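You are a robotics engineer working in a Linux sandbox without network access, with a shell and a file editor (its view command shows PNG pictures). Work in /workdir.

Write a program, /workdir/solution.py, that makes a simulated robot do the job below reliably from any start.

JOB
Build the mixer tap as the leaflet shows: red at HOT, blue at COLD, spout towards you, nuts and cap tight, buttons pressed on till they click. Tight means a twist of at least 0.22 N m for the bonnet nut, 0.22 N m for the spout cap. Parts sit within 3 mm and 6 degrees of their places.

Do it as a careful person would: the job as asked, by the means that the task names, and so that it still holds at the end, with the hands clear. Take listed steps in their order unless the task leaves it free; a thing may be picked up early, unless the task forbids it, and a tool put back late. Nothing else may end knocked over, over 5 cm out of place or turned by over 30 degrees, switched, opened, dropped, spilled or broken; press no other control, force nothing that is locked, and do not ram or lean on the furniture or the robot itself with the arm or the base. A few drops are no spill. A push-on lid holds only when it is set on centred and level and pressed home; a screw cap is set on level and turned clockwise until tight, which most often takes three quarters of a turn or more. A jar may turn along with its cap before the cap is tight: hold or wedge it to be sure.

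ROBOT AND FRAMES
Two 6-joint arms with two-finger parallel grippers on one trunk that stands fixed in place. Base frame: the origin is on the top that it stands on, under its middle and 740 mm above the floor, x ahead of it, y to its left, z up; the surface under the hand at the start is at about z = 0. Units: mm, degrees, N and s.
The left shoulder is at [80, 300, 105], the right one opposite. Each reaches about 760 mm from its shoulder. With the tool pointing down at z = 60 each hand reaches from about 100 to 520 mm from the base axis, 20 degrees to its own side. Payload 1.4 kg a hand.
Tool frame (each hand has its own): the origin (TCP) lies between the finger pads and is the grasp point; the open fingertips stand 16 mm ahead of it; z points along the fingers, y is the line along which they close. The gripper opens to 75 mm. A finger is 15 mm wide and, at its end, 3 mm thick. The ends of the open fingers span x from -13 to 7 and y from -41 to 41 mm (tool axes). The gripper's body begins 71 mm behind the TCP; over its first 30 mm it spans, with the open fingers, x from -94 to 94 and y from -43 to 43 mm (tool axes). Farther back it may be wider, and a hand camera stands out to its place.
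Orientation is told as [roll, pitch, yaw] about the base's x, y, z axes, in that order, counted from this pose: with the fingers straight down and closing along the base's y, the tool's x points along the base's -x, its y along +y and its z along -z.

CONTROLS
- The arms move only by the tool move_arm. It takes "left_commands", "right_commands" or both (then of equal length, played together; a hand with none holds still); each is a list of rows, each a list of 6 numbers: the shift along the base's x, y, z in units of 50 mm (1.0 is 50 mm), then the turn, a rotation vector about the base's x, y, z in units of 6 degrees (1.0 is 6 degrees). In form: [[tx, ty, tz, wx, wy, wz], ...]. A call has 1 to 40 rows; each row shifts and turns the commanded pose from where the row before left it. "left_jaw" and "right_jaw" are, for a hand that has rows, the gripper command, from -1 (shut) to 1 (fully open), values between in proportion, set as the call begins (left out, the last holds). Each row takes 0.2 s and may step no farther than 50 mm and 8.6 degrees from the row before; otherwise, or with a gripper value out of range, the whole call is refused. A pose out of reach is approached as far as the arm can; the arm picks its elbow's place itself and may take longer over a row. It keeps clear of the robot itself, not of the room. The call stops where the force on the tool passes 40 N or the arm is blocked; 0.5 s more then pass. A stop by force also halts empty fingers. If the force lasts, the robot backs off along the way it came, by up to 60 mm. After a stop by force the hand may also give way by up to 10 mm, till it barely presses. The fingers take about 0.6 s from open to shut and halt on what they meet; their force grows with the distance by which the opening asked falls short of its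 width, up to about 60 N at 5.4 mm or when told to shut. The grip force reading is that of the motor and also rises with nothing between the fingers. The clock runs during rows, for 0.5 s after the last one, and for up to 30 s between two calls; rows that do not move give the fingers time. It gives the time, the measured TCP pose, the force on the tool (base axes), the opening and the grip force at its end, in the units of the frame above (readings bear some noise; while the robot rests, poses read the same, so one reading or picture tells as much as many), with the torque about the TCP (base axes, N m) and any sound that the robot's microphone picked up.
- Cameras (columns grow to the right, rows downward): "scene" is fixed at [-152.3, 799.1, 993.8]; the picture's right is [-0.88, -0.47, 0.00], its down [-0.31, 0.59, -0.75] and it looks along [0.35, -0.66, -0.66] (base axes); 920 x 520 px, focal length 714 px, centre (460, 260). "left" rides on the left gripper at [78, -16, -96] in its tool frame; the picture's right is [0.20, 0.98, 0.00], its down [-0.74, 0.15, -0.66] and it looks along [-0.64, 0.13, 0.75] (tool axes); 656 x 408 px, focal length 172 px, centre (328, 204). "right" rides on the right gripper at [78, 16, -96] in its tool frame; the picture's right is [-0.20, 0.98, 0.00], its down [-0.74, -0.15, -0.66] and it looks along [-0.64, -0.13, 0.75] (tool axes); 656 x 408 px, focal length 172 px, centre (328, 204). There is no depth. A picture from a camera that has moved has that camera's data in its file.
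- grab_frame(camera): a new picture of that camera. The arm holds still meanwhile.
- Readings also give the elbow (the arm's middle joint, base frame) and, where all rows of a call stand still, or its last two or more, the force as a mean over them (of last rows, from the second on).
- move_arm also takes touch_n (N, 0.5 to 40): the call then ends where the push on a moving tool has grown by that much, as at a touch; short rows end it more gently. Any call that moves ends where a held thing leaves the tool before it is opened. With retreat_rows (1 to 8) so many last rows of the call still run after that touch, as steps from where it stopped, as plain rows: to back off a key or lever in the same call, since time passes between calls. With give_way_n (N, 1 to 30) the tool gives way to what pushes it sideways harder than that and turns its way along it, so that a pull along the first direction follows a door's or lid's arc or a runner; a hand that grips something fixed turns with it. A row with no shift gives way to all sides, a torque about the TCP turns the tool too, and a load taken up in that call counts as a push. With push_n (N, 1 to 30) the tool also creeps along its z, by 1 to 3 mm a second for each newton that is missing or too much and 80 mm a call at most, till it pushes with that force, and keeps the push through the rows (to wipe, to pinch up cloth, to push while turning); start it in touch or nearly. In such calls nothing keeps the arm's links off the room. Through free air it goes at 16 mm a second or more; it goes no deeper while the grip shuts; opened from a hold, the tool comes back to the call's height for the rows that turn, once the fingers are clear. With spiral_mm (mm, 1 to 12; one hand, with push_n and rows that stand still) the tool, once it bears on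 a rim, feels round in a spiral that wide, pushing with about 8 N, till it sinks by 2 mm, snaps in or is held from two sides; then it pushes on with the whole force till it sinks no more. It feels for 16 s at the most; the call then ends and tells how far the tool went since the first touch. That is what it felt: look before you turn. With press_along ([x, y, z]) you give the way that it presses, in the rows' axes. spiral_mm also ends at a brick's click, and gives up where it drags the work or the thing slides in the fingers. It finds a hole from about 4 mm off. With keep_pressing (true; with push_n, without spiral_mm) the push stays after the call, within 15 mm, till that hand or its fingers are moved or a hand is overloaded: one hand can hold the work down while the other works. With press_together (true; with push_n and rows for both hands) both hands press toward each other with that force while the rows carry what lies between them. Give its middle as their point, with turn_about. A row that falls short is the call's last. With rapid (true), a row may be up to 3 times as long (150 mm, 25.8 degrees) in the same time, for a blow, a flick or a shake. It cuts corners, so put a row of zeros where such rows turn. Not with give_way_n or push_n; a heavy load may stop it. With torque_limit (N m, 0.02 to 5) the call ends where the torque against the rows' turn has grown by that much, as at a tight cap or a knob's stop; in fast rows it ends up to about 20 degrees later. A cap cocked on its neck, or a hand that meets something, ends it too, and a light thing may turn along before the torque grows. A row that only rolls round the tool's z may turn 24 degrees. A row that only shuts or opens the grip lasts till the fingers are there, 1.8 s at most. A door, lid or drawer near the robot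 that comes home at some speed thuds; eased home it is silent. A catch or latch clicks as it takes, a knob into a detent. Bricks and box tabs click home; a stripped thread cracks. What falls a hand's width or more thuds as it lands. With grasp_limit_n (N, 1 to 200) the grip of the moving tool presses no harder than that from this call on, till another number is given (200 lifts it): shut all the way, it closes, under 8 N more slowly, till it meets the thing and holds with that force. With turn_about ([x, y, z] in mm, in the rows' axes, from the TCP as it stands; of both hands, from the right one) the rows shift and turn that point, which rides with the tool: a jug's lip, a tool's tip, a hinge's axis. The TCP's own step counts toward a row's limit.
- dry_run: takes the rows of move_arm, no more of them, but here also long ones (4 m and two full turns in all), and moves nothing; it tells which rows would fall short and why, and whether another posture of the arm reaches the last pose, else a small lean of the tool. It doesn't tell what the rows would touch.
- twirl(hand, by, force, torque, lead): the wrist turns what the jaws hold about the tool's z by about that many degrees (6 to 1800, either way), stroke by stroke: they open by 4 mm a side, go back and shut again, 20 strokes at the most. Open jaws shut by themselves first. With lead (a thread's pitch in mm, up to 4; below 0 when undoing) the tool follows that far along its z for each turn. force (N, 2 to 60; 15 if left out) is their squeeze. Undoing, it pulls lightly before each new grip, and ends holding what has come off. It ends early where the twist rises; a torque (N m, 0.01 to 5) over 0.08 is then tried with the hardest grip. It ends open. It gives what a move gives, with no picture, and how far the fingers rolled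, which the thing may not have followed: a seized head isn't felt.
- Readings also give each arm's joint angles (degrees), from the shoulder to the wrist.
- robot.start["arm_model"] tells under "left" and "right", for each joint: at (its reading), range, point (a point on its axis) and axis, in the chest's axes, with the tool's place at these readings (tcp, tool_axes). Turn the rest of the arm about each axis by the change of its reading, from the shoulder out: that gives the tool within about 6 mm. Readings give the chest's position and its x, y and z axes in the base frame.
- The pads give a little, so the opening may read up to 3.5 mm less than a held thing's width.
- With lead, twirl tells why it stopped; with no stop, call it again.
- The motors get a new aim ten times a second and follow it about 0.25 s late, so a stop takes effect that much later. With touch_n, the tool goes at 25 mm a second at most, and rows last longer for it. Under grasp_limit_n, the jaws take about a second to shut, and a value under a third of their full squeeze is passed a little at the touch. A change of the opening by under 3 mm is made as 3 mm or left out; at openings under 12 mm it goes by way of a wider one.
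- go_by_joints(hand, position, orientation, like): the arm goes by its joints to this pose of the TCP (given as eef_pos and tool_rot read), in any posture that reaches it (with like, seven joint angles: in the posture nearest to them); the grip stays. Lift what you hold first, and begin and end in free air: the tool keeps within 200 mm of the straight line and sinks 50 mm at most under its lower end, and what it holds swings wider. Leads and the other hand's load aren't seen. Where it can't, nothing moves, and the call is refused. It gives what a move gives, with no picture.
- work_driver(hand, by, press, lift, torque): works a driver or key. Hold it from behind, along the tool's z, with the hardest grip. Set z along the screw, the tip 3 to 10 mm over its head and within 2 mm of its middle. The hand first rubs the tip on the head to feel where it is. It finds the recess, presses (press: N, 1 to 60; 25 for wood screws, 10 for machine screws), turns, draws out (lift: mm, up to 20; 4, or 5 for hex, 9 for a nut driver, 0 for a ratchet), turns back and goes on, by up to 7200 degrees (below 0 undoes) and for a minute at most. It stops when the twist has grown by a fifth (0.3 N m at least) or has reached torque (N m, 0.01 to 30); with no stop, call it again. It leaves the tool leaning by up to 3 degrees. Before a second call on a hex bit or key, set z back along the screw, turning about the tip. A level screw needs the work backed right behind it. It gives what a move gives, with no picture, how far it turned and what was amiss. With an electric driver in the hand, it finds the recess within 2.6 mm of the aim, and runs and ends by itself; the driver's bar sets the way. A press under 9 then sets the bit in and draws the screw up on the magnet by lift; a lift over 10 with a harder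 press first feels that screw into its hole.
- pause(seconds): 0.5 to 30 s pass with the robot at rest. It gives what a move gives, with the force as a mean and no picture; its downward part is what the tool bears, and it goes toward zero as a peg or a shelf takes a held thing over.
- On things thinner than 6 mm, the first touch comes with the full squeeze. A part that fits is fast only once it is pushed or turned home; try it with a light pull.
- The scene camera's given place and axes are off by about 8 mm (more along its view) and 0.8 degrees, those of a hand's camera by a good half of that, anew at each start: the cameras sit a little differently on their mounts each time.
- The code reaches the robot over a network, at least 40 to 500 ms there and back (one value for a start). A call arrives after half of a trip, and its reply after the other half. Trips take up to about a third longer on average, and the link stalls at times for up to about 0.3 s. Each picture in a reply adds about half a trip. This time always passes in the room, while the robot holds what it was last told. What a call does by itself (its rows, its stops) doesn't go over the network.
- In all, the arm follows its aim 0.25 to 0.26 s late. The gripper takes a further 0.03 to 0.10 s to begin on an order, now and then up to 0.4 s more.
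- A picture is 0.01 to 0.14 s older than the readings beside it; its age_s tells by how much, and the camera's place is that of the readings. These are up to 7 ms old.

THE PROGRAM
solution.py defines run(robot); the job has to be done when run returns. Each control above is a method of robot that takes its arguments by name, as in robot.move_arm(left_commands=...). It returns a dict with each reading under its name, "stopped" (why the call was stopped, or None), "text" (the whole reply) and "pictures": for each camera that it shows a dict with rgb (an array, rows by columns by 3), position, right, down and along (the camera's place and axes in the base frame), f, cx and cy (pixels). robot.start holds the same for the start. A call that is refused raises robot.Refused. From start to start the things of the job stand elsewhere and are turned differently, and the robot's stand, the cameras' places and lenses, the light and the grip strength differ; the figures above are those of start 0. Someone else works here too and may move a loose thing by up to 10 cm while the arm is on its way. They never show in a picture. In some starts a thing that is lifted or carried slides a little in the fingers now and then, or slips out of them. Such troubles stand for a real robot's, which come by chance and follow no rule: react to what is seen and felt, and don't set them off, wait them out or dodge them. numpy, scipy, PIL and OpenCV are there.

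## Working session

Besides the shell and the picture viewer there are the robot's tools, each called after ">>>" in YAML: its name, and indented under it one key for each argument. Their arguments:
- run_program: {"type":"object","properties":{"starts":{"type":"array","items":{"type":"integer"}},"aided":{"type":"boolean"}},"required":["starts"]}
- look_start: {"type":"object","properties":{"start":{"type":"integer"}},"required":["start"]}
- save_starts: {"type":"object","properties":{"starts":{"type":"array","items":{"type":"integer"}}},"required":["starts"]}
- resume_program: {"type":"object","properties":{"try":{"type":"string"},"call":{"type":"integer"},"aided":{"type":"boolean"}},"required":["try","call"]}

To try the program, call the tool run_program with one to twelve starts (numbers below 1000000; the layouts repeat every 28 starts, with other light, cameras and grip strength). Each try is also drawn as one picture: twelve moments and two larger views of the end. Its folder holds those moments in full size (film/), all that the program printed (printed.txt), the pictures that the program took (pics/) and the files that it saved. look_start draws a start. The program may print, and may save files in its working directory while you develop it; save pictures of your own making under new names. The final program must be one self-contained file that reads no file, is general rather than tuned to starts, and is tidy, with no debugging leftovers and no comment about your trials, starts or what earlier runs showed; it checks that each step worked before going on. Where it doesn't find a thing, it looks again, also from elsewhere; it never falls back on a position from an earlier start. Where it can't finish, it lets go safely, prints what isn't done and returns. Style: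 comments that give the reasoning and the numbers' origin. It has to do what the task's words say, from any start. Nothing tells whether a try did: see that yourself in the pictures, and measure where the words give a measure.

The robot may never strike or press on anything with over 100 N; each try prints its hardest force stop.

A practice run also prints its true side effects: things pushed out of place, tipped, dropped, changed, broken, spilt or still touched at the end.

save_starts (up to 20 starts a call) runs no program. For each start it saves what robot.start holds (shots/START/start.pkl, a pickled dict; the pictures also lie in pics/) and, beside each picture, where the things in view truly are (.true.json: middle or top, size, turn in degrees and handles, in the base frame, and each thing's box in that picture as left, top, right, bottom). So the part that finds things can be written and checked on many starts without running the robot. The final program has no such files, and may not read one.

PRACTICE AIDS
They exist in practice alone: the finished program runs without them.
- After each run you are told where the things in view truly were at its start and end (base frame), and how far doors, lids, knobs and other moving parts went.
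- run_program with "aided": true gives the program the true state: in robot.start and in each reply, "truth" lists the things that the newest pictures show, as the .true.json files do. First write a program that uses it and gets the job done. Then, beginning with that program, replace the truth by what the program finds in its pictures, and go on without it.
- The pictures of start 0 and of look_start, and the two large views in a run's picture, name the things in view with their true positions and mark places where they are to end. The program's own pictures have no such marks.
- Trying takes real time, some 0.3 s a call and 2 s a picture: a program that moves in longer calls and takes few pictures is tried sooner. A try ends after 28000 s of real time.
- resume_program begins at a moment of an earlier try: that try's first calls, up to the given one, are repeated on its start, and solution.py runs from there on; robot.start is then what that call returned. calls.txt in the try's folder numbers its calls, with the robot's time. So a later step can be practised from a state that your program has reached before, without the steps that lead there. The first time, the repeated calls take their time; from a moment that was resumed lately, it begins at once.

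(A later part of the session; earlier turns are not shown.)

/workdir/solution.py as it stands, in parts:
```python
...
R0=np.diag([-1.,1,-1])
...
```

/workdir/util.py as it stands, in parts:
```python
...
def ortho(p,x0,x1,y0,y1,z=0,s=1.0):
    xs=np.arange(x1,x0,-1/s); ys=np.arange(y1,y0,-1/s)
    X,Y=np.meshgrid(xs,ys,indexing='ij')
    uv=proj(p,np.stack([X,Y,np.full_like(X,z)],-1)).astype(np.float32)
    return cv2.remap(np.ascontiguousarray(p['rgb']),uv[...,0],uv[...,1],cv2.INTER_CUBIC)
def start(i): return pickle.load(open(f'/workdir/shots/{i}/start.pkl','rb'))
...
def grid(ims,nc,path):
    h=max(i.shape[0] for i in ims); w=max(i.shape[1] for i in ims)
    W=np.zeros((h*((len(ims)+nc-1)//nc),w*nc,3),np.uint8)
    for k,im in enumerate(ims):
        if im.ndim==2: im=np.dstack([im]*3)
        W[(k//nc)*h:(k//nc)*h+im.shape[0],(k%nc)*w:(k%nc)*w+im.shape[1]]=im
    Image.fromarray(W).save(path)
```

View /workdir/v/a.png

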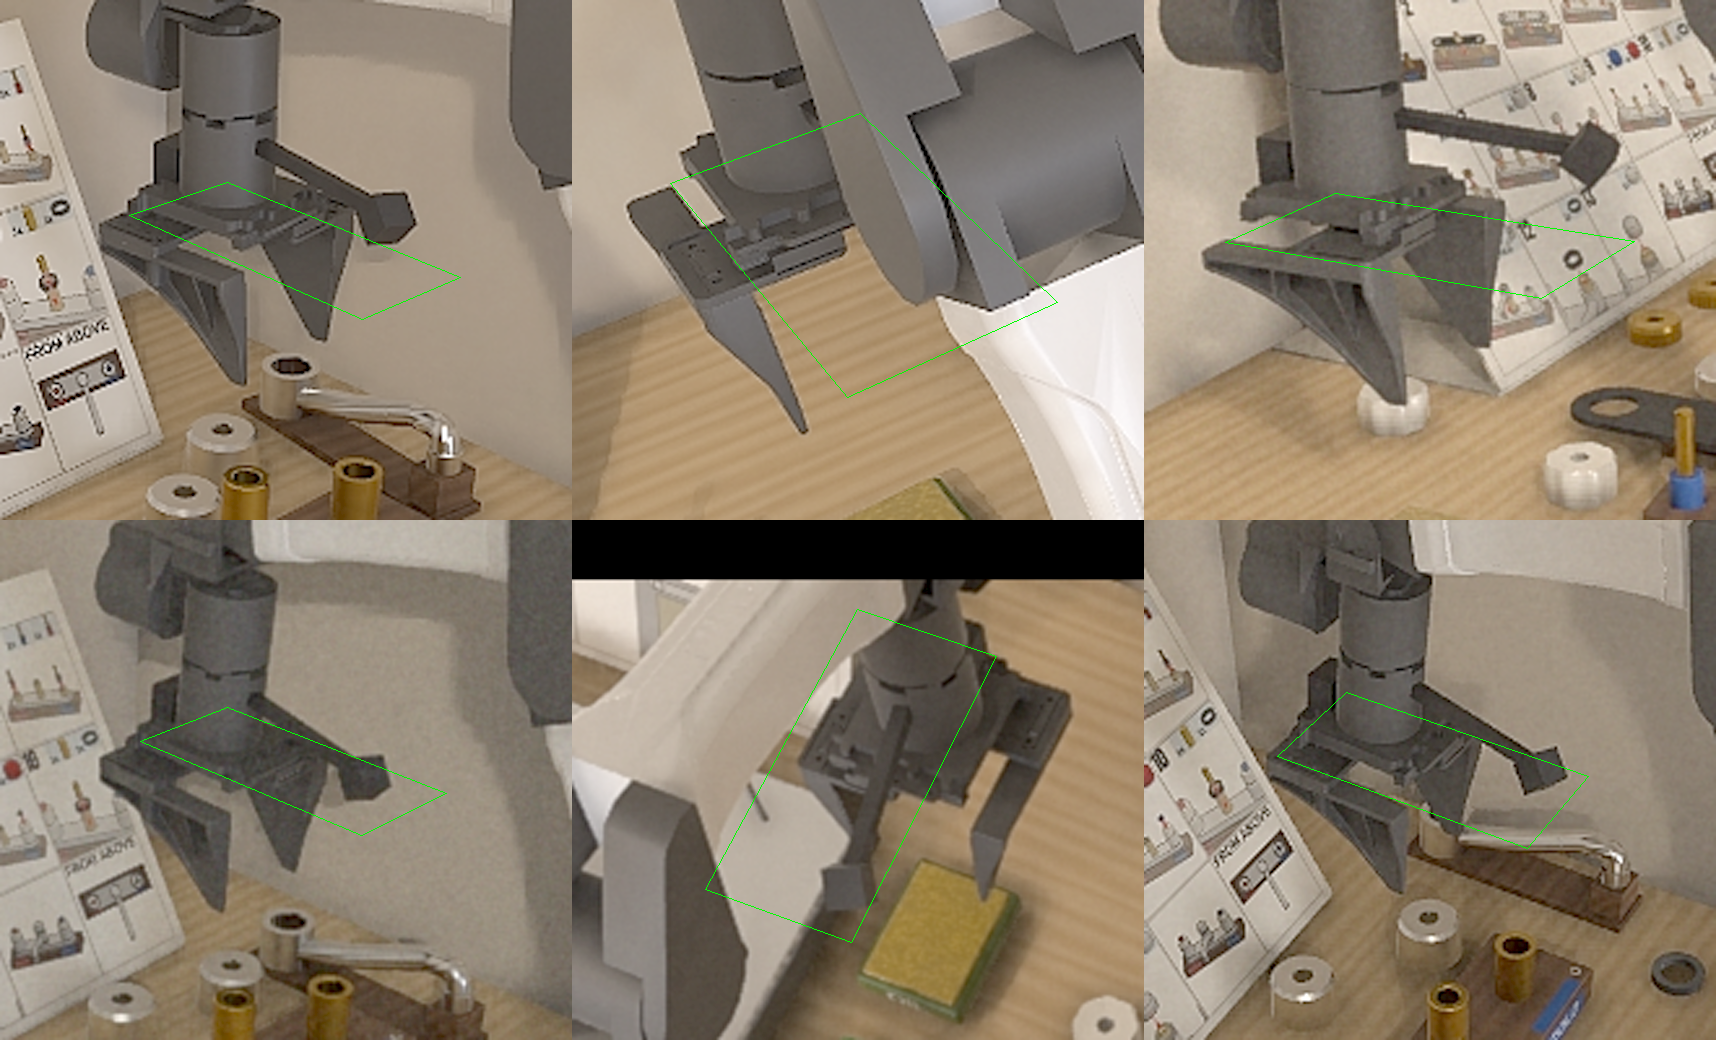

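```bash
cd /workdir; cat > pnp.py <<'E'
from util import *; from kin import *
from scipy.optimize import least_squares
def camRT(p): 
    R=np.array([p['right'],p['down'],p['along']]).T; u,_,v=np.linalg.svd(R); return u@v,np.array(p['position'],float)
def pr(R,t,X,f=172,c=(328,204)):
    Y=(X-t)@R; return Y[...,:2]/Y[...,2:]*f+c
a=np.linspace(0,2*np.pi,48,endpoint=False); C=np.c_[np.cos(a),np.sin(a),0*a]
def pnp(l):
    p=l['pic']; R,t=camRT(p); obs=[]
    tr=l['truth']; 
    if isinstance(tr,dict): tr=tr.get(l['cam'],tr.get('things'))
    for th in tr:
        if 'box' not in th or th['size'][0]!=th['size'][1]: continue
        if 'cartr' in th['name']: continue
        b=np.array(th['box'],float)
        if b[0]<1 or b[1]<1 or b[2]>654 or b[3]>406: continue
        c=np.array(th['centre']); r=th['size'][0]/2; z0,z1=th['foot_top_z']
        r1=r*(0.85 if 'bell' in th['name'] else 0.95)
        X=np.vstack([C*r+[c[0],c[1],z0],C*r1+[c[0],c[1],z1]])
        obs.append((X,b))
    if len(obs)<3: return None
    def res(x):
        RR=Rot.from_rotvec(x[3:]/200).as_matrix()@R; o=[]
        for X,b in obs:
            uv=pr(RR,t+x[:3],X); bb=np.r_[uv.min(0),uv.max(0)]
            o+=list((bb[:2]+bb[2:]-b[:2]-b[2:])/2)
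        return np.r_[o,x*0.02]
    s=least_squares(res,np.zeros(6),loss='soft_l1')
    return s.x,np.sqrt(np.median(s.fun**2)),len(obs)
if __name__=='__main__':
  for run in ['005_start0','005_start2']:
    L=pickle.load(open(f'runs/{run}/log.pkl','rb'))
    if run[-1]=='0': print(str(L[3]['truth'])[:300])
    for l in L[2:40:2]:
        o=pnp(l)
        if o: print(l['tag'],np.array(l['r'][l['cam']+'_joint angles']),o[0][:3],np.degrees(o[0][3:]/200),round(o[1],2),o[2])
E
python3 pnp.py
```

```text
[{'name': 'base plate', 'centre': [346.0, 127.0, 17.0], 'size': [256.0, 55.0, 5.0], 'yaw': 0.0, 'tilt': 0, 'foot_top_z': [14.0, 19.0]}, {'name': 'deck cover', 'centre': [319.0, 34.0, 8.0], 'size': [260.0, 58.0, 16.0], 'yaw': -2.0, 'tilt': 0, 'foot_top_z': [0.0, 16.0]}, {'name': 'valve seat', 'centre
```

```bash
cd /workdir; python3 - <<'E'
from pnp import *
L=pickle.load(open('runs/005_start0/log.pkl','rb'))
for l in L[:6]: print([(t['name'],t.get('box')) for t in l['truth'] if 'box' in t], l['pic'].keys())
for i in range(0,28,2):
    s=start(i)
    for h in ('left','right'):
        o=pnp(dict(pic=s['pictures'][h],cam=h,truth=json.load(open(f'shots/{i}/pics/000_{h}.true.json'))['things']))
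        if o: print(i,h,o[0][:3],np.degrees(o[0][3:]/200),round(o[1],2),o[2])
E
```

```text
[] dict_keys(['position', 'right', 'down', 'along', 'f', 'cx', 'cy', 'age_s', 'rgb'])
[] dict_keys(['position', 'right', 'down', 'along', 'f', 'cx', 'cy', 'age_s', 'rgb'])
[] dict_keys(['position', 'right', 'down', 'along', 'f', 'cx', 'cy', 'age_s', 'rgb'])
[] dict_keys(['position', 'right', 'down', 'along', 'f', 'cx', 'cy', 'age_s', 'rgb'])
[] dict_keys(['position', 'right', 'down', 'along', 'f', 'cx', 'cy', 'age_s', 'rgb'])
[] dict_keys(['position', 'right', 'down', 'along', 'f', 'cx', 'cy', 'age_s', 'rgb'])
0 right [  1.7   4.7 -11.4] [-1.3 -2.  -0.8] 0.12 4
2 right [-1.4 -4.9 -3.6] [-1.2 -0.5  4.1] 0.03 3
4 right [-2.   1.3 -1.7] [-2.4 -1.5  1.9] 0.05 3
6 right [ 1.4 -3.4  4.9] [-0.7  3.4  1. ] 0.06 3
8 right [ 0.6  3.3 -0.5] [ 2.8  0.3 -3.2] 0.03 3
10 right [-6.6  3.3  7.2] [ 1.  -0.4 -2.6] 0.07 3
12 right [ 4.7 -5.7 -5.5] [0.7 1.  2.9] 0.09 3
14 right [  6.1 -11.2   7.3] [1.3 2.8 3.7] 0.23 4
16 left [7.  1.4 6.5] [1.2 0.5 2.2] 0.03 3
16 right [-1.9  6.6  0.3] [-1.   1.3 -0.7] 0.07 4
18 right [-2.   1.6  2. ] [ 1.1  1.1 -4.8] 0.08 3
20 right [ 7.4 -2.7 -1.7] [-0.8  0.8  0.1] 0.06 3
22 right [ 8.4 -0.   5.5] [-1.1  1.4  2.5] 0.15 4
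24 right [-4.3  3.7 -0.1] [ 1.3  0.7 -4.5] 0.02 3
26 right [-11.7  -0.9  12.5] [ 0.2 -0.8 -0.3] 0.06 3
```

```bash
cd /workdir; python3 - <<'E'
from pnp import *
L=pickle.load(open('runs/005_start0/log.pkl','rb'))
M=pickle.load(open('runs/005_start2/log.pkl','rb'))
c=[l for l in L if l['tag']=='close']; m=[l for l in M if l['tag']=='close']
def crop(l,u,v,s=50):
    im=np.pad(l['pic']['rgb'][::-1,::-1],((s,s),(s,s),(0,0)))[v:v+2*s,u:u+2*s]
    return (255*(cv2.resize(im,(330,330),interpolation=cv2.INTER_CUBIC)/255)**0.75).astype(np.uint8)
ims=[crop(c[0],220,286,25),crop(c[0],360,303,25),crop(c[0],443,277,40),crop(m[0],564,296,50),crop(m[6],360,300,40),
crop(m[5],308,325,60),crop(c[7],318,249,35),crop(m[4],352,250,40),crop(c[3],335,240,95),crop(c[10],262,258,35),crop(c[10],335,270,50),crop(c[11],290,280,40)]
grid(ims,4,'v/a.png')
ims=[cv2.resize(np.ascontiguousarray(l['pic']['rgb'][::-1,::-1][150:]),None,fx=1.5,fy=1.5,interpolation=cv2.INTER_CUBIC) for l in [L[28],M[28],L[5],M[9]]]
grid(ims,2,'v/b.png')
E
```

```text
(no output)
```

View /workdir/v/a.png

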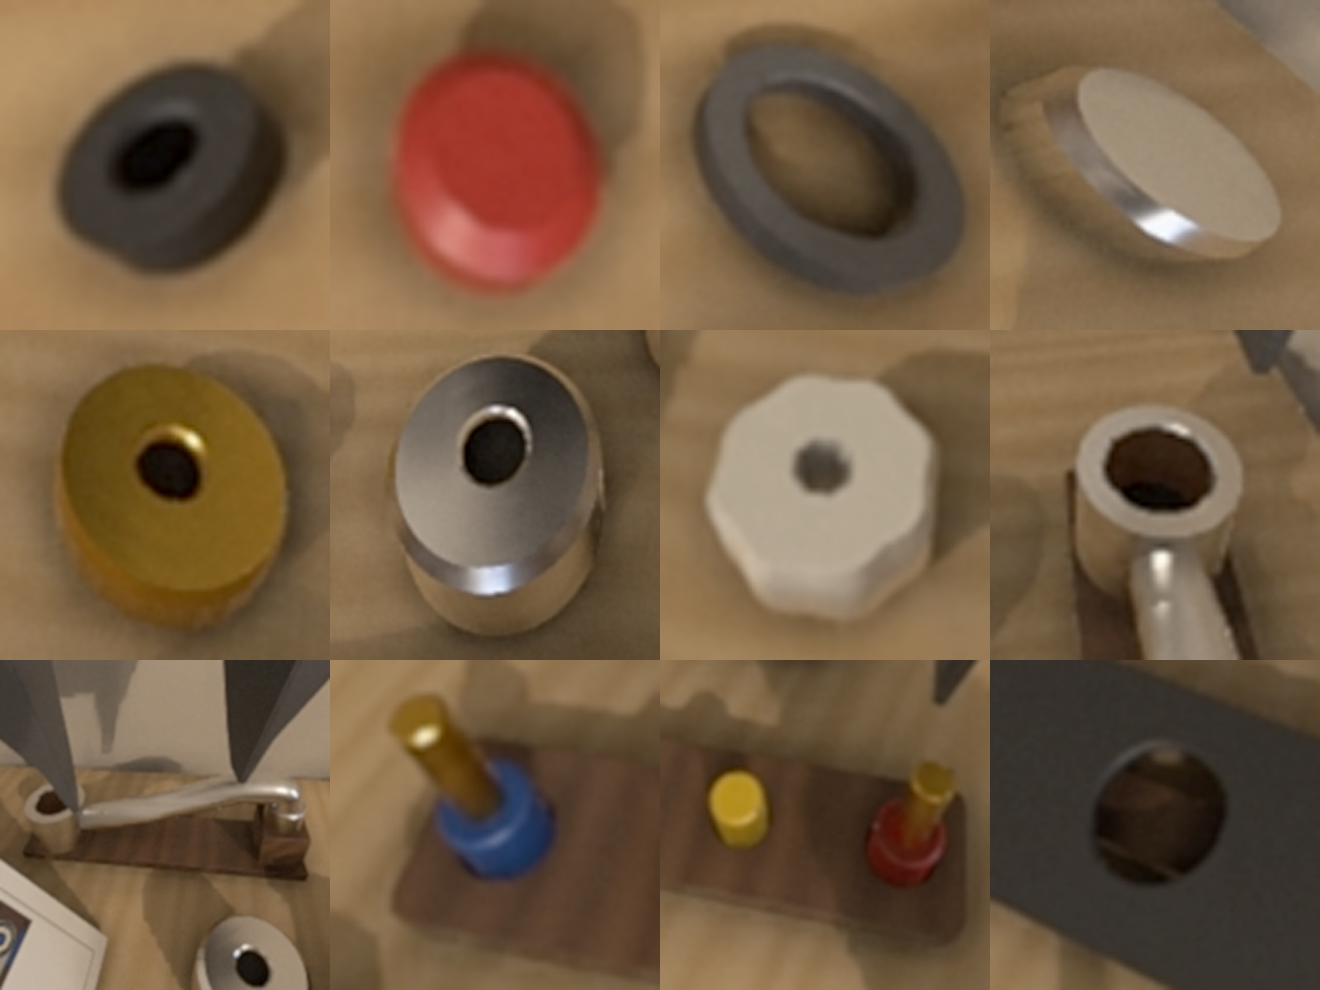

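View /workdir/v/b.png

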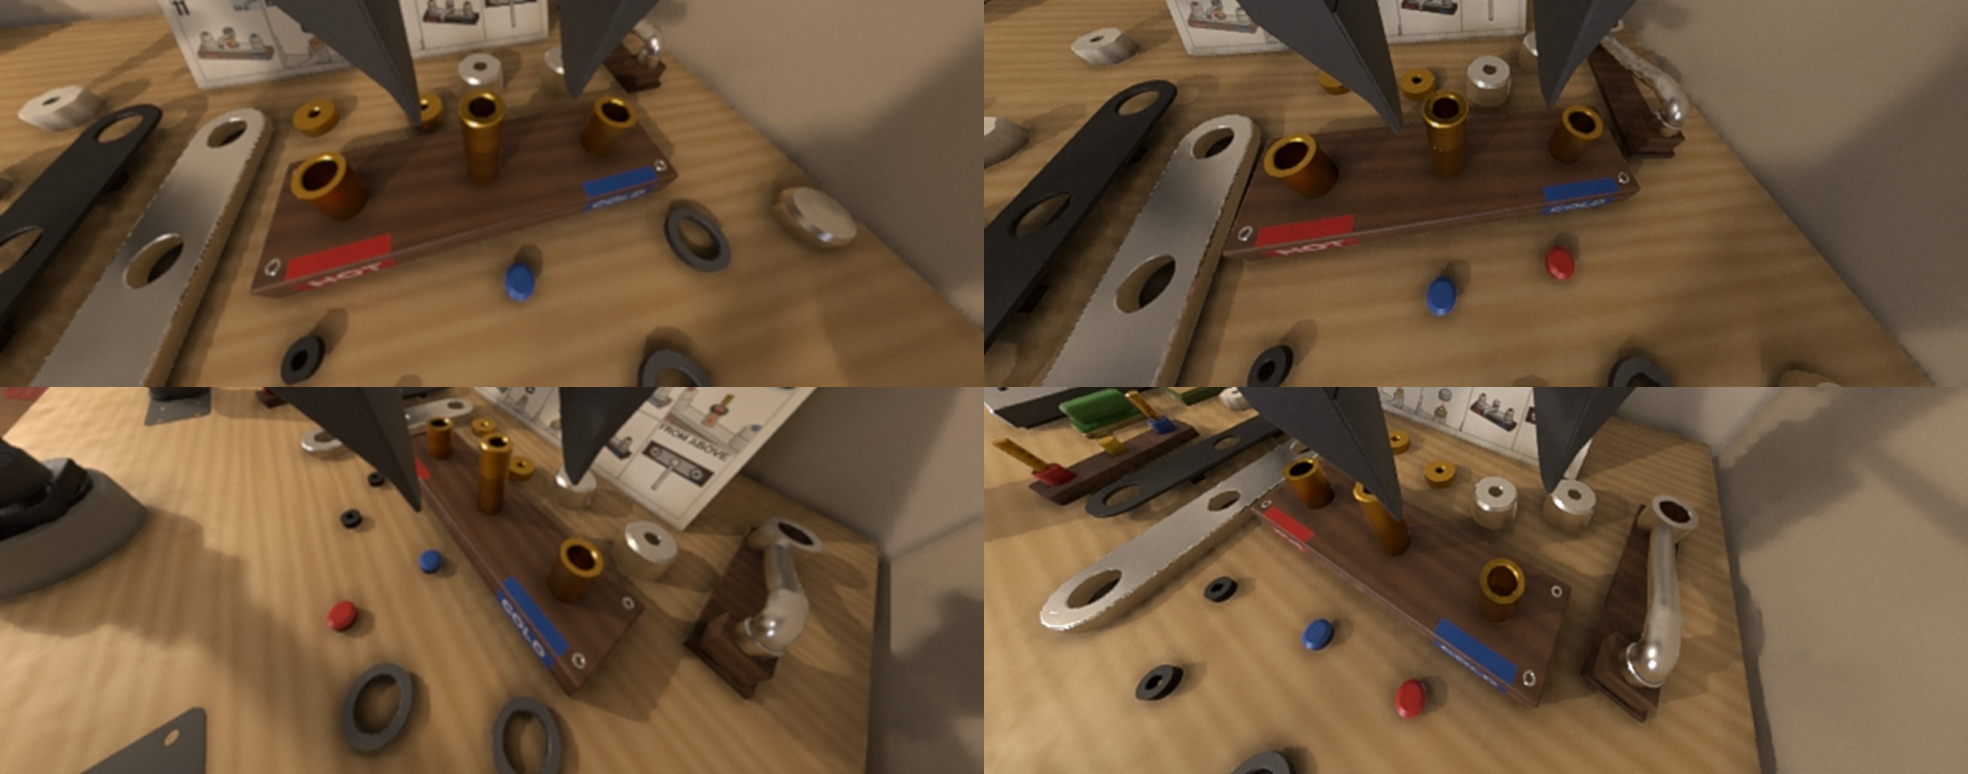

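```bash
cd /workdir
cat > vis0.py <<'E'
import numpy as np, cv2
from scipy.spatial.transform import Rotation as Rot
def rz(d):
    c,s=np.cos(np.radians(d)),np.sin(np.radians(d)); return np.array([[c,-s,0],[s,c,0],[0,0,1.]])
class Shape:
    def __init__(s): s.P=np.zeros((0,3)); s.T=np.zeros((0,3)); s.walls=[]; s.cyl=[]; s.box=[]
    def add(s,P,T): s.P=np.vstack([s.P,P]); s.T=np.vstack([s.T,T]); return s
    def rim(s,r,z,n,x=0,y=0,a0=0,a1=360):
        a=np.radians(a0+(a1-a0)*(np.arange(n)+.5)/n)
        return s.add(np.c_[x+r*np.cos(a),y+r*np.sin(a),np.full(n,z)],np.c_[-np.sin(a),np.cos(a),0*a])
    def line(s,a,b,n):
        a,b=np.array(a,float),np.array(b,float); k=((np.arange(n)+1)/(n+1))[:,None]
        return s.add(a+(b-a)*k,np.tile((b-a)/np.linalg.norm(b-a),(n,1)))
    def wall(s,r,z0,z1,n,x=0,y=0,r1=None):
        r1=r if r1 is None else r1
        if n: s.walls.append((x,y,r,r1,z0,z1,n))
        s.cyl.append((x,y,min(r,r1),z0,z1)); return s
    def edges(s,eye):
        P,T=[s.P],[s.T]
        for x,y,r0,r1,z0,z1,n in s.walls:
            k=(np.arange(n)+1)/(n+1); r=r0+(r1-r0)*k; z=z0+(z1-z0)*k
            re=r0+(r1-r0)*(eye[2]-z0)/(z1-z0)
            b=np.arctan2(eye[1]-y,eye[0]-x); h=np.arccos(np.clip(re/np.hypot(eye[0]-x,eye[1]-y),-1,1))
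            for a in (b-h,b+h):
                P.append(np.c_[x+r*np.cos(a),y+r*np.sin(a),z]); t=np.array([(r1-r0)*np.cos(a),(r1-r0)*np.sin(a),z1-z0])
                T.append(np.tile(t/np.linalg.norm(t),(n,1)))
        return np.vstack(P),np.vstack(T)
    def hides(s,P,eye,e=0.4):
        d=eye-P; d=np.where(np.abs(d)<1e-6,1e-6,d); hid=np.zeros(len(P),bool)
        for x,y,r,z0,z1 in s.cyl:
            ta,tb=(z0-P[:,2])/d[:,2],(z1-e-P[:,2])/d[:,2]
            lo,hi=np.maximum(np.minimum(ta,tb),0),np.minimum(np.maximum(ta,tb),1)
            o=P[:,:2]-(x,y); t=np.clip(-(o*d[:,:2]).sum(1)/(d[:,:2]**2).sum(1),lo,hi)
            hid|=(hi>lo)&(np.linalg.norm(o+t[:,None]*d[:,:2],axis=1)<r-e)
        for a,b in s.box:
            ta,tb=(np.array(a)+e-P)/d,(np.array(b)-e-P)/d
            hid|=np.maximum(np.minimum(ta,tb).max(1),0)<np.minimum(np.maximum(ta,tb).min(1),1)
        return hid
class View:
    def __init__(s,pic):
        s.rgb=pic['rgb']; s.f=pic['f']; s.c=np.array([pic['cx'],pic['cy']])-0.5
        u,_,v=np.linalg.svd(np.array([pic['right'],pic['down'],pic['along']]).T); s.R=u@v; s.t=np.array(pic['position'],float)
        s.R0,s.t0=s.R.copy(),s.t.copy()
        im=cv2.GaussianBlur(s.rgb.astype(np.float32),(0,0),0.7)
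        L=im.mean(2); s.img=np.dstack([L,1.5*(im[...,0]-im[...,1]),1.5*(im[...,1]-im[...,2])]).astype(np.float32)
        s.free=np.ones(L.shape,np.uint8)
    def pr(s,X,R=None,t=None):
        Y=(X-(s.t if t is None else t))@(s.R if R is None else R); return Y[...,:2]/np.maximum(Y[...,2:],1)*s.f+s.c
    def normals(s,P,T):
        uv=s.pr(P); d=s.pr(P+0.2*T)-uv; d/=np.linalg.norm(d,axis=1)[:,None]+1e-9
        return uv,np.c_[d[:,1],-d[:,0]]
    def inside(s,uv,m=3):
        h,w=s.free.shape; ok=(uv[:,0]>m)&(uv[:,0]<w-1-m)&(uv[:,1]>m)&(uv[:,1]<h-1-m)
        i=np.clip(np.round(uv).astype(int),0,[w-1,h-1]); return ok&(s.free[i[:,1],i[:,0]]>0)
    def search(s,uv,n,rng):
        k=np.arange(-rng-1.5,rng+1.6,0.5,dtype=np.float32)
        g=(uv[:,None]+k[None,:,None]*n[:,None]).astype(np.float32)
        p=cv2.remap(s.img,g[...,0],g[...,1],cv2.INTER_LINEAR,borderMode=cv2.BORDER_REPLICATE)
        G=np.linalg.norm(p[:,2:]-p[:,:-2],axis=2); k=k[1:-1]
        G=(G[:,:-2]+2*G[:,1:-1]+G[:,2:])/4; k=k[1:-1]
        pk=(G[:,1:-1]>=G[:,:-2])&(G[:,1:-1]>G[:,2:])
        sc=pk*np.minimum(G[:,1:-1],15)*np.exp(-0.5*(k[1:-1]/(0.6*rng))**2)
        j=sc.argmax(1)+1; i=np.arange(len(uv)); a,b,c=G[i,j-1],G[i,j],G[i,j+1]
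        off=k[j]+0.5*np.clip(0.5*(a-c)/np.minimum(a-2*b+c,-1e-6),-.5,.5)
        return off,np.where(sc.max(1)>0,b,0)
def draw(v,P,ok=None,sc=2,flip=True):
    im=cv2.resize(v.rgb,None,fx=sc,fy=sc,interpolation=cv2.INTER_CUBIC); im=(255*(im/255)**0.75).astype(np.uint8)
    for i,(u,w) in enumerate((v.pr(P)+.5)*sc-.5):
        if abs(u)<1e4 and abs(w)<1e4: cv2.circle(im,(int(round(u*8)),int(round(w*8))),6,(0,255,0) if ok is None or ok[i] else (255,0,255),-1,cv2.LINE_AA,3)
    return np.ascontiguousarray(im[::-1,::-1]) if flip else im
E
cat > off1.py <<'E'
from util import *; from kin import *; from vis0 import *
from scipy.optimize import least_squares
G=dict(ring_ro=20.5,ring_ri=14.3,seat_ro=9.3,seat_ri=4.,nut_ro=19.5,nut_ri=6.,bell_rb=26.,bell_rt=22.,bell_ri=7.,but_r=10.,but_rt=8.,knob_ri=5.)
def part(n,G):
    S=Shape()
    if n=='bearing ring': S.rim(G['ring_ro'],8,24).rim(G['ring_ri'],8,20).rim(G['ring_ro'],0,24).wall(G['ring_ro'],0,8,0)
    elif n=='valve seat': S.rim(G['seat_ro'],9.5,12).rim(G['seat_ri'],10,8).rim(G['seat_ro'],0,12).wall(G['seat_ro'],0,10,0)
    elif n=='bonnet nut': S.rim(G['nut_ro'],14,24).rim(G['nut_ri'],14,10).wall(G['nut_ro'],0,14,0)
    elif n=='bell cover': S.rim(G['bell_rt'],33,24).rim(G['bell_ri'],33,10).wall(G['bell_rb'],0,30,0)
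    elif n=='hot button': S.rim(G['but_r'],9,14).wall(G['but_r'],0,9,0)
    elif n=='tap knob': S.rim(21,24,16).rim(G['knob_ri'],24,8).wall(21,0,24,0)
    else: return None
    return S
def gmask(v):
    m=np.ones(v.free.shape,np.uint8); 
    for poly in ([[378,168],[395,180],[500,285],[470,408],[395,408]],[[275,188],[285,200],[290,408],[200,408],[165,325]]): cv2.fillPoly(m,[np.array(poly)],0)
    m[285:,165:500]=0
    v.free=cv2.erode(m,np.ones((13,13)))
def samples(v,objs):
    P=[];T=[];V=[]
    for S,p,yaw in objs:
        R=rz(yaw); a,b=S.edges((v.t-p)@R); P.append(a@R.T+p); T.append(b@R.T)
    P,T=np.vstack(P),np.vstack(T); hid=np.zeros(len(P),bool)
    for S,p,yaw in objs:
        R=rz(yaw); hid|=S.hides((P-p)@R,(v.t-p)@R)
    return P,T,~hid&(((P-v.t)@v.R[:,2])>20)
def coarse(v,P,T,ok,rng=7,step=0.6):
    uv,n=v.normals(P,T); ok=ok&v.inside(uv); P=P[ok]; n=n[ok]
    im=cv2.GaussianBlur(v.img,(0,0),1.2); gx=cv2.Sobel(im,-1,1,0)/8; gy=cv2.Sobel(im,-1,0,1)/8
    xx=(gx*gx).sum(2); yy=(gy*gy).sum(2); xy=(gx*gy).sum(2); m=xx+yy+16
    A=((xx-yy)/m*v.free).astype(np.float32); B=(2*xy/m*v.free).astype(np.float32)
    g=np.arange(-rng,rng+.01,step); W=np.stack(np.meshgrid(g,g,g),-1).reshape(-1,3)
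    Rs=Rot.from_rotvec(W,degrees=True).as_matrix()@v.R
    Y=np.einsum('nj,kji->kni',(P-v.t).astype(np.float32),Rs.astype(np.float32)); u=(Y[...,:2]/Y[...,2:]*v.f+v.c).astype(np.float32)
    sc=cv2.remap(A,u[...,0],u[...,1],cv2.INTER_LINEAR)@(n[:,0]**2-n[:,1]**2)+cv2.remap(B,u[...,0],u[...,1],cv2.INTER_LINEAR)@(2*n[:,0]*n[:,1])
    k=sc.argmax(); v.R=Rs[k]; return W[k],sc[k]/len(P)
def camfit(v,objs,rngs=(6,5,4,3,2,2)):
    for rng in rngs:
        P,T,ok=samples(v,objs); uv,n=v.normals(P,T); ok&=v.inside(uv); P,uv,n=P[ok],uv[ok],n[ok]
        off,g=v.search(uv,n,rng); w0=np.clip((g-2)/5,0,1); tgt=uv+off[:,None]*n
        def res(x): return ((v.pr(P,Rot.from_rotvec(x[3:]/200).as_matrix()@v.R,v.t+x[:3])-tgt)*n).sum(1)
        r0=res(np.zeros(6)); J=np.stack([(res(np.eye(6)[i]*.01)-r0)/.01 for i in range(6)],1); x=np.zeros(6)
        for it in range(6):
            r=r0+J@x; w=w0/(1+(r/(0.25*rng))**2)
            x=-np.linalg.solve((J.T*w)@J+0.02*np.eye(6),(J.T*w)@r0)
        v.R=Rot.from_rotvec(x[3:]/200).as_matrix()@v.R; v.t=v.t+x[:3]
    good=(np.abs(r)<0.8)&(w0>0.3)
    return P,good,np.sqrt(np.mean(r[good]**2))
def objs_of(l,G=G):
    return [(part(t['name'],G),np.array(t['centre'][:2]+[0.]),0) for t in l['truth'] if part(t['name'],G)]
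if __name__=='__main__':
    L=pickle.load(open('runs/005_start0/log.pkl','rb')); ims=[]; out=[]
    for l in L[2:34]:
        v=View(l['pic']); gmask(v); O=objs_of(l)
        W,sc=coarse(v,*samples(v,O)); P,good,rms=camfit(v,O)
        print(l['tag'],W,round(sc,2),v.t-v.t0,Rot.from_matrix(v.R@v.R0.T).as_rotvec(degrees=True),len(P),round(good.mean(),2),round(rms,2))
        ims.append(draw(v,P,good)); out.append((v.R,v.t))
    pickle.dump(out,open('cam0.pkl','wb'))
    grid([ims[3][300:],ims[26][300:]],1,'v/a.png')
E
python3 off1.py
```

```text
rand [ 2.  -1.6 -1. ] 0.34 [-1.5  8.2 -5.4] [ 0.6 -2.5 -1.3] 220 0.57 0.39
rand [-0.4 -1.6 -0.4] 0.48 [-10.    6.9 -15.1] [-0.8 -5.  -1.2] 147 0.66 0.35
rand [ 2.6 -2.2 -1. ] 0.54 [-6.4  4.3 -3.5] [ 1.6 -4.2 -1.4] 278 0.56 0.41
rand [ 0.8 -1.6 -1. ] 0.47 [-8.2  9.3 -5.4] [-1.1 -3.3 -1.4] 230 0.78 0.38
rand [ 2. -1. -1.] 0.39 [-13.    6.9   2.2] [ 0.9 -3.2 -2.3] 124 0.44 0.38
rand [-0.4 -1.  -1. ] 0.46 [-9.   1.4 -7.8] [-0.1 -3.4 -1.3] 272 0.64 0.39
rand [ 1.4 -1.6 -0.4] 0.44 [-8.2 11.1 -9.9] [-0.2 -3.4 -1.2] 201 0.77 0.34
rand [ 0.2 -1.6 -1. ] 0.44 [ 1.   5.2 -3.8] [-0.4 -1.6 -1.5] 173 0.59 0.37
rand [ 1.4 -1.6 -0.4] 0.39 [-7.8 13.3 -8.9] [-0.5 -3.2 -1.5] 173 0.73 0.36
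rand [-2.2 -1.6 -1. ] 0.41 [ 4.3 -0.4 -1. ] [-2.1 -1.1 -0.7] 295 0.43 0.42
rand [-1.6 -0.4 -1. ] 0.45 [-11.    7.3  -7.9] [-2.6 -2.8 -1.8] 203 0.47 0.39
rand [ 2.  -1.6 -1. ] 0.46 [-2.2  6.1 -6.8] [ 0.4 -2.7 -1.3] 278 0.61 0.37
rand [ 1.4 -1.  -1. ] 0.53 [1.4 8.5 1.8] [-0.2 -0.2 -1.4] 128 0.49 0.39
rand [-1.6 -1.6 -1. ] 0.54 [ -4.9   3.8 -12.6] [-1.5 -3.7 -1.3] 136 0.66 0.37
rand [-1.  -1.6 -1. ] 0.4 [16.6  8.3 10.7] [-1.8  2.6 -2.1] 149 0.48 0.36
rand [ 2.  -2.2 -1. ] 0.49 [-5.5  2.2 -4.9] [ 1.5 -3.9 -1.3] 298 0.56 0.36
rand [ 0.8 -2.2 -1. ] 0.6 [ 4.7  7.8 -5.4] [-1.  -1.3 -0.9] 215 0.57 0.36
rand [ 0.8 -1.  -1. ] 0.44 [ 6.2 -3.4 -4.4] [ 1.5 -0.4 -0.1] 179 0.4 0.41
rand [-1.6 -1.6 -0.4] 0.46 [ -3.7   6.6 -10.9] [-1.7 -3.1 -1.2] 127 0.62 0.31
rand [ 2.  -2.2 -1. ] 0.5 [-1.6  3.9 -3.7] [ 1.2 -2.8 -1.1] 258 0.57 0.42
rand [ 0.2 -2.2 -1. ] 0.41 [-2.7 -1.5 -8. ] [ 1.1 -3.1 -1.4] 306 0.52 0.37
rand [ 0.2 -2.2 -1. ] 0.53 [ 7.1  2.5 -2.1] [-0.5 -0.9 -1.2] 239 0.54 0.41
rand [ 1.4 -2.8 -1. ] 0.58 [ 1.5  5.4 -7.5] [-0.1 -2.5 -1.3] 298 0.74 0.36
rand [ 0.8 -1.  -1. ] 0.52 [7.4 1.6 0.9] [ 0.2  0.7 -0.4] 190 0.4 0.39
hyst [ 1.4 -1.6 -2.2] 0.43 [-1.9 -0.9 -1.3] [ 1.7 -1.7 -2. ] 240 0.32 0.38
hyst [ 2.  -1.  -2.2] 0.47 [-3.8  2.1 -2.8] [ 1.5 -2.2 -2. ] 229 0.41 0.41
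hyst [ 2.  -1.6 -2.2] 0.44 [ 1.2 -1.8 -0.6] [ 2.5 -1.2 -2.3] 225 0.39 0.4
hyst [ 1.4 -1.  -1.6] 0.45 [-5.5  0.2 -3.7] [ 1.4 -2.4 -1.8] 247 0.35 0.45
hyst [ 1.4 -1.  -1.6] 0.46 [-7.2  1.2 -4.7] [ 1.4 -2.8 -1.8] 240 0.38 0.42
hyst [ 1.4 -1.6 -2.2] 0.47 [-1.8  0.4 -1.2] [ 1.5 -1.7 -2.3] 227 0.31 0.41
jaw [ 1.4 -1.6 -2.2] 0.38 [-5.2 -1.1 -3.5] [ 1.4 -2.6 -2.1] 226 0.35 0.39
jaw [ 1.4 -1.6 -2.2] 0.39 [-0.5 -4.2 -0.7] [ 2.2 -1.4 -2.3] 228 0.33 0.46
```

View /workdir/v/a.png

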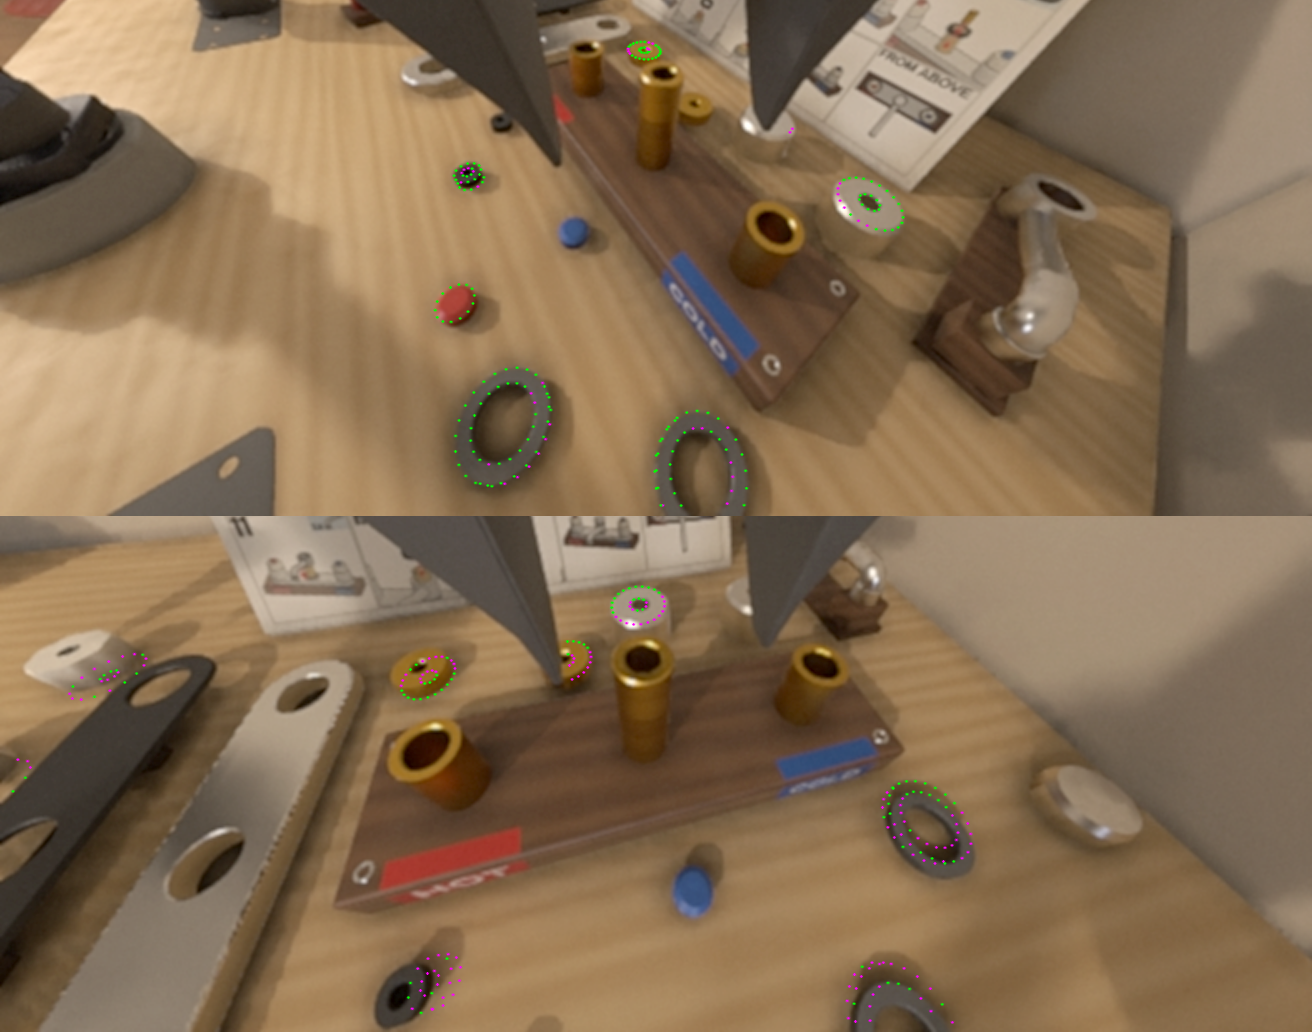

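```bash
cd /workdir; cat >> off1.py <<'E'
E
python3 - <<'E'
import re
s=open('/workdir/off1.py').read()
s=s[:s.index("if __name__")]
s+='''
def omaps(v,sig):
    im=cv2.GaussianBlur(v.img,(0,0),0.8); gx=cv2.Sobel(im,-1,1,0)/8; gy=cv2.Sobel(im,-1,0,1)/8
    xx=(gx*gx).sum(2); yy=(gy*gy).sum(2); xy=(gx*gy).sum(2); m=xx+yy+25
    return cv2.GaussianBlur(np.dstack([(xx-yy)/m*v.free,2*xy/m*v.free]).astype(np.float32),(0,0),sig)
def coarse6(v,objs,st=7,sr=2.5,W=22):
    M=omaps(v,1.0); maps=[]; cs=[]
    g=np.arange(-W,W+1,dtype=np.float32); D=np.stack(np.meshgrid(g,g),-1).reshape(-1,1,2)
    for o in objs:
        P,T,ok=samples(v,[o]); uv,n=v.normals(P,T); ok&=v.inside(uv,-10)
        if ok.sum()<8: continue
        u=(D+uv[ok]).astype(np.float32); n=n[ok]
        m=cv2.remap(M,u[...,0],u[...,1],cv2.INTER_LINEAR)
        sc=(m[...,0]@(n[:,0]**2-n[:,1]**2)+m[...,1]@(2*n[:,0]*n[:,1]))/ok.sum()
        maps.append(np.maximum(sc,0).reshape(2*W+1,-1).astype(np.float32)**2*np.sqrt(ok.sum())); cs.append(P[ok].mean(0))
    cs=np.array(cs); u0=v.pr(cs); rng=np.random.default_rng(0)
    tcp=v.t+v.R[:,2]*120
    def pose(x):
        Q=Rot.from_rotvec(x[...,3:],degrees=True).as_matrix(); return Q@v.R,Q@(v.t-tcp)+tcp+x[...,:3]
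    sig=np.array([st]*3+[sr]*3); X=rng.normal(size=(20000,6))*sig
    for k,sh in [(7,.3),(5,.15),(3,.08),(1,.04),(1,0)]:
        R,t=pose(X); Y=np.einsum('knj,kji->kni',cs[None]-t[:,None],R); d=(Y[...,:2]/Y[...,2:]*v.f+v.c-u0+W).astype(np.float32)
        sc=sum(cv2.remap(cv2.dilate(m,np.ones((k,k))),d[:,i:i+1,0],d[:,i:i+1,1],cv2.INTER_LINEAR)[:,0] for i,m in enumerate(maps))-0.01*((X/sig)**2).sum(1)
        top=X[np.argsort(-sc)[:100]]; X=np.repeat(top,60,0)+rng.normal(size=(6000,6))*sig*sh
    v.R,v.t=pose(top[0]); return top[0],sc.max()
if __name__=='__main__':
  for run in ['005_start0','005_start2']:
    L=pickle.load(open(f'runs/{run}/log.pkl','rb')); out=[]
    for l in L[:34]:
        v=View(l['pic']); gmask(v); O=objs_of(l)
        W,sc=coarse6(v,O); P,good,rms=camfit(v,O,(4,3,2,2))
        if run[-1]=='0':print(l['tag'],round(sc,2),v.t-v.t0,Rot.from_matrix(v.R@v.R0.T).as_rotvec(degrees=True),len(P),round(good.mean(),2),round(rms,2))
        out.append((v.R,v.t,good.mean()))
    pickle.dump(out,open(f'cam{run[-1]}.pkl','wb'))
'''
open('/workdir/off1.py','w').write(s)
E
python3 off1.py | tail -22; python3 - <<'E'
from util import *; from vis0 import *
L=pickle.load(open('runs/005_start0/log.pkl','rb')); C=pickle.load(open('cam0.pkl','rb'))
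ims=[]
for z in (20,60,105):
  acc=[]
  for i in (5,28,8,24):
    p=dict(L[i]['pic']); R,t,g=C[i]; p.update(right=R[:,0],down=R[:,1],along=R[:,2],position=t,cx=327.5,cy=203.5)
    acc.append(ortho(p,270,390,-350,-20,z,4.).astype(float))
  im=(255*(np.mean(acc,0)/255)**.7).astype(np.uint8)
  for x in range(280,390,20): cv2.putText(im,'-'+str(x),(0,(390-x)*4+4),0,0.4,(0,255,0))
  for y in range(-340,-20,20): cv2.putText(im,'|'+str(-y),((-20-y)*4-1,475),0,0.4,(0,255,0))
  ims.append(im)
grid(ims,1,'v/a.png')
E
```

```text
rand 8.56 [ -2.5   3.2 -11.8] [-1.9 -2.4 -1. ] 196 0.71 0.35
rand 12.54 [-1.4 10.2 -8.3] [-0.5 -2.6 -1.4] 275 0.77 0.36
rand 7.8 [-11.   12.4  -6.5] [-1.1 -3.8 -1.7] 128 0.84 0.35
rand 7.82 [-3.  11.5 -4.9] [-2.7 -2.2 -2.6] 143 0.54 0.43
rand 5.62 [ -2.9   4.3 -11.5] [-1.  -3.4 -1.3] 143 0.59 0.35
rand 15.37 [-0.3  9.5 -9.6] [-0.6 -2.6 -1.3] 297 0.74 0.36
rand 12.26 [-0.3  5.5 -7.8] [-0.4 -2.6 -0.9] 216 0.73 0.34
rand 9.67 [ 3.9 11.9  2.2] [-1.9  0.2 -1.7] 176 0.66 0.39
rand 7.54 [ -3.7   6.6 -10.9] [-1.7 -3.1 -1.2] 127 0.63 0.32
rand 12.51 [-0.2  9.2 -9.6] [-0.2 -2.5 -1.2] 254 0.73 0.35
rand 12.81 [-1.5  8.  -8.6] [-1.4 -2.8 -1.7] 302 0.79 0.36
rand 12.52 [ 1.9  2.7 -6.7] [-0.3 -2.5 -1.3] 242 0.73 0.33
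rand 17.58 [ 1.6  5.4 -7.5] [-0.1 -2.5 -1.3] 298 0.74 0.36
rand 11.62 [-6.9 12.  -6.3] [-1.7 -3.1 -1.6] 192 0.76 0.35
hyst 12.16 [ -0.8   7.5 -11.1] [-1.1 -2.6 -1.3] 214 0.75 0.35
hyst 12.44 [ -1.3   8.4 -10.6] [-1.1 -2.7 -1.2] 212 0.78 0.35
hyst 12.08 [ -1.2   8.3 -11.2] [-1.1 -2.7 -1.2] 210 0.77 0.35
hyst 11.91 [ -1.9   8.  -11. ] [-1.3 -2.8 -1.1] 220 0.75 0.34
hyst 12.4 [ -2.    9.1 -11.2] [-1.2 -2.8 -1.1] 215 0.76 0.37
hyst 12.61 [ -0.7   7.4 -10.8] [-1.2 -2.7 -1.6] 207 0.75 0.36
jaw 9.59 [ -0.4   6.9 -10.9] [-1.1 -2.6 -1.4] 208 0.69 0.37
jaw 10.2 [ -0.4   7.  -11. ] [-1.1 -2.7 -1.5] 208 0.74 0.39
```

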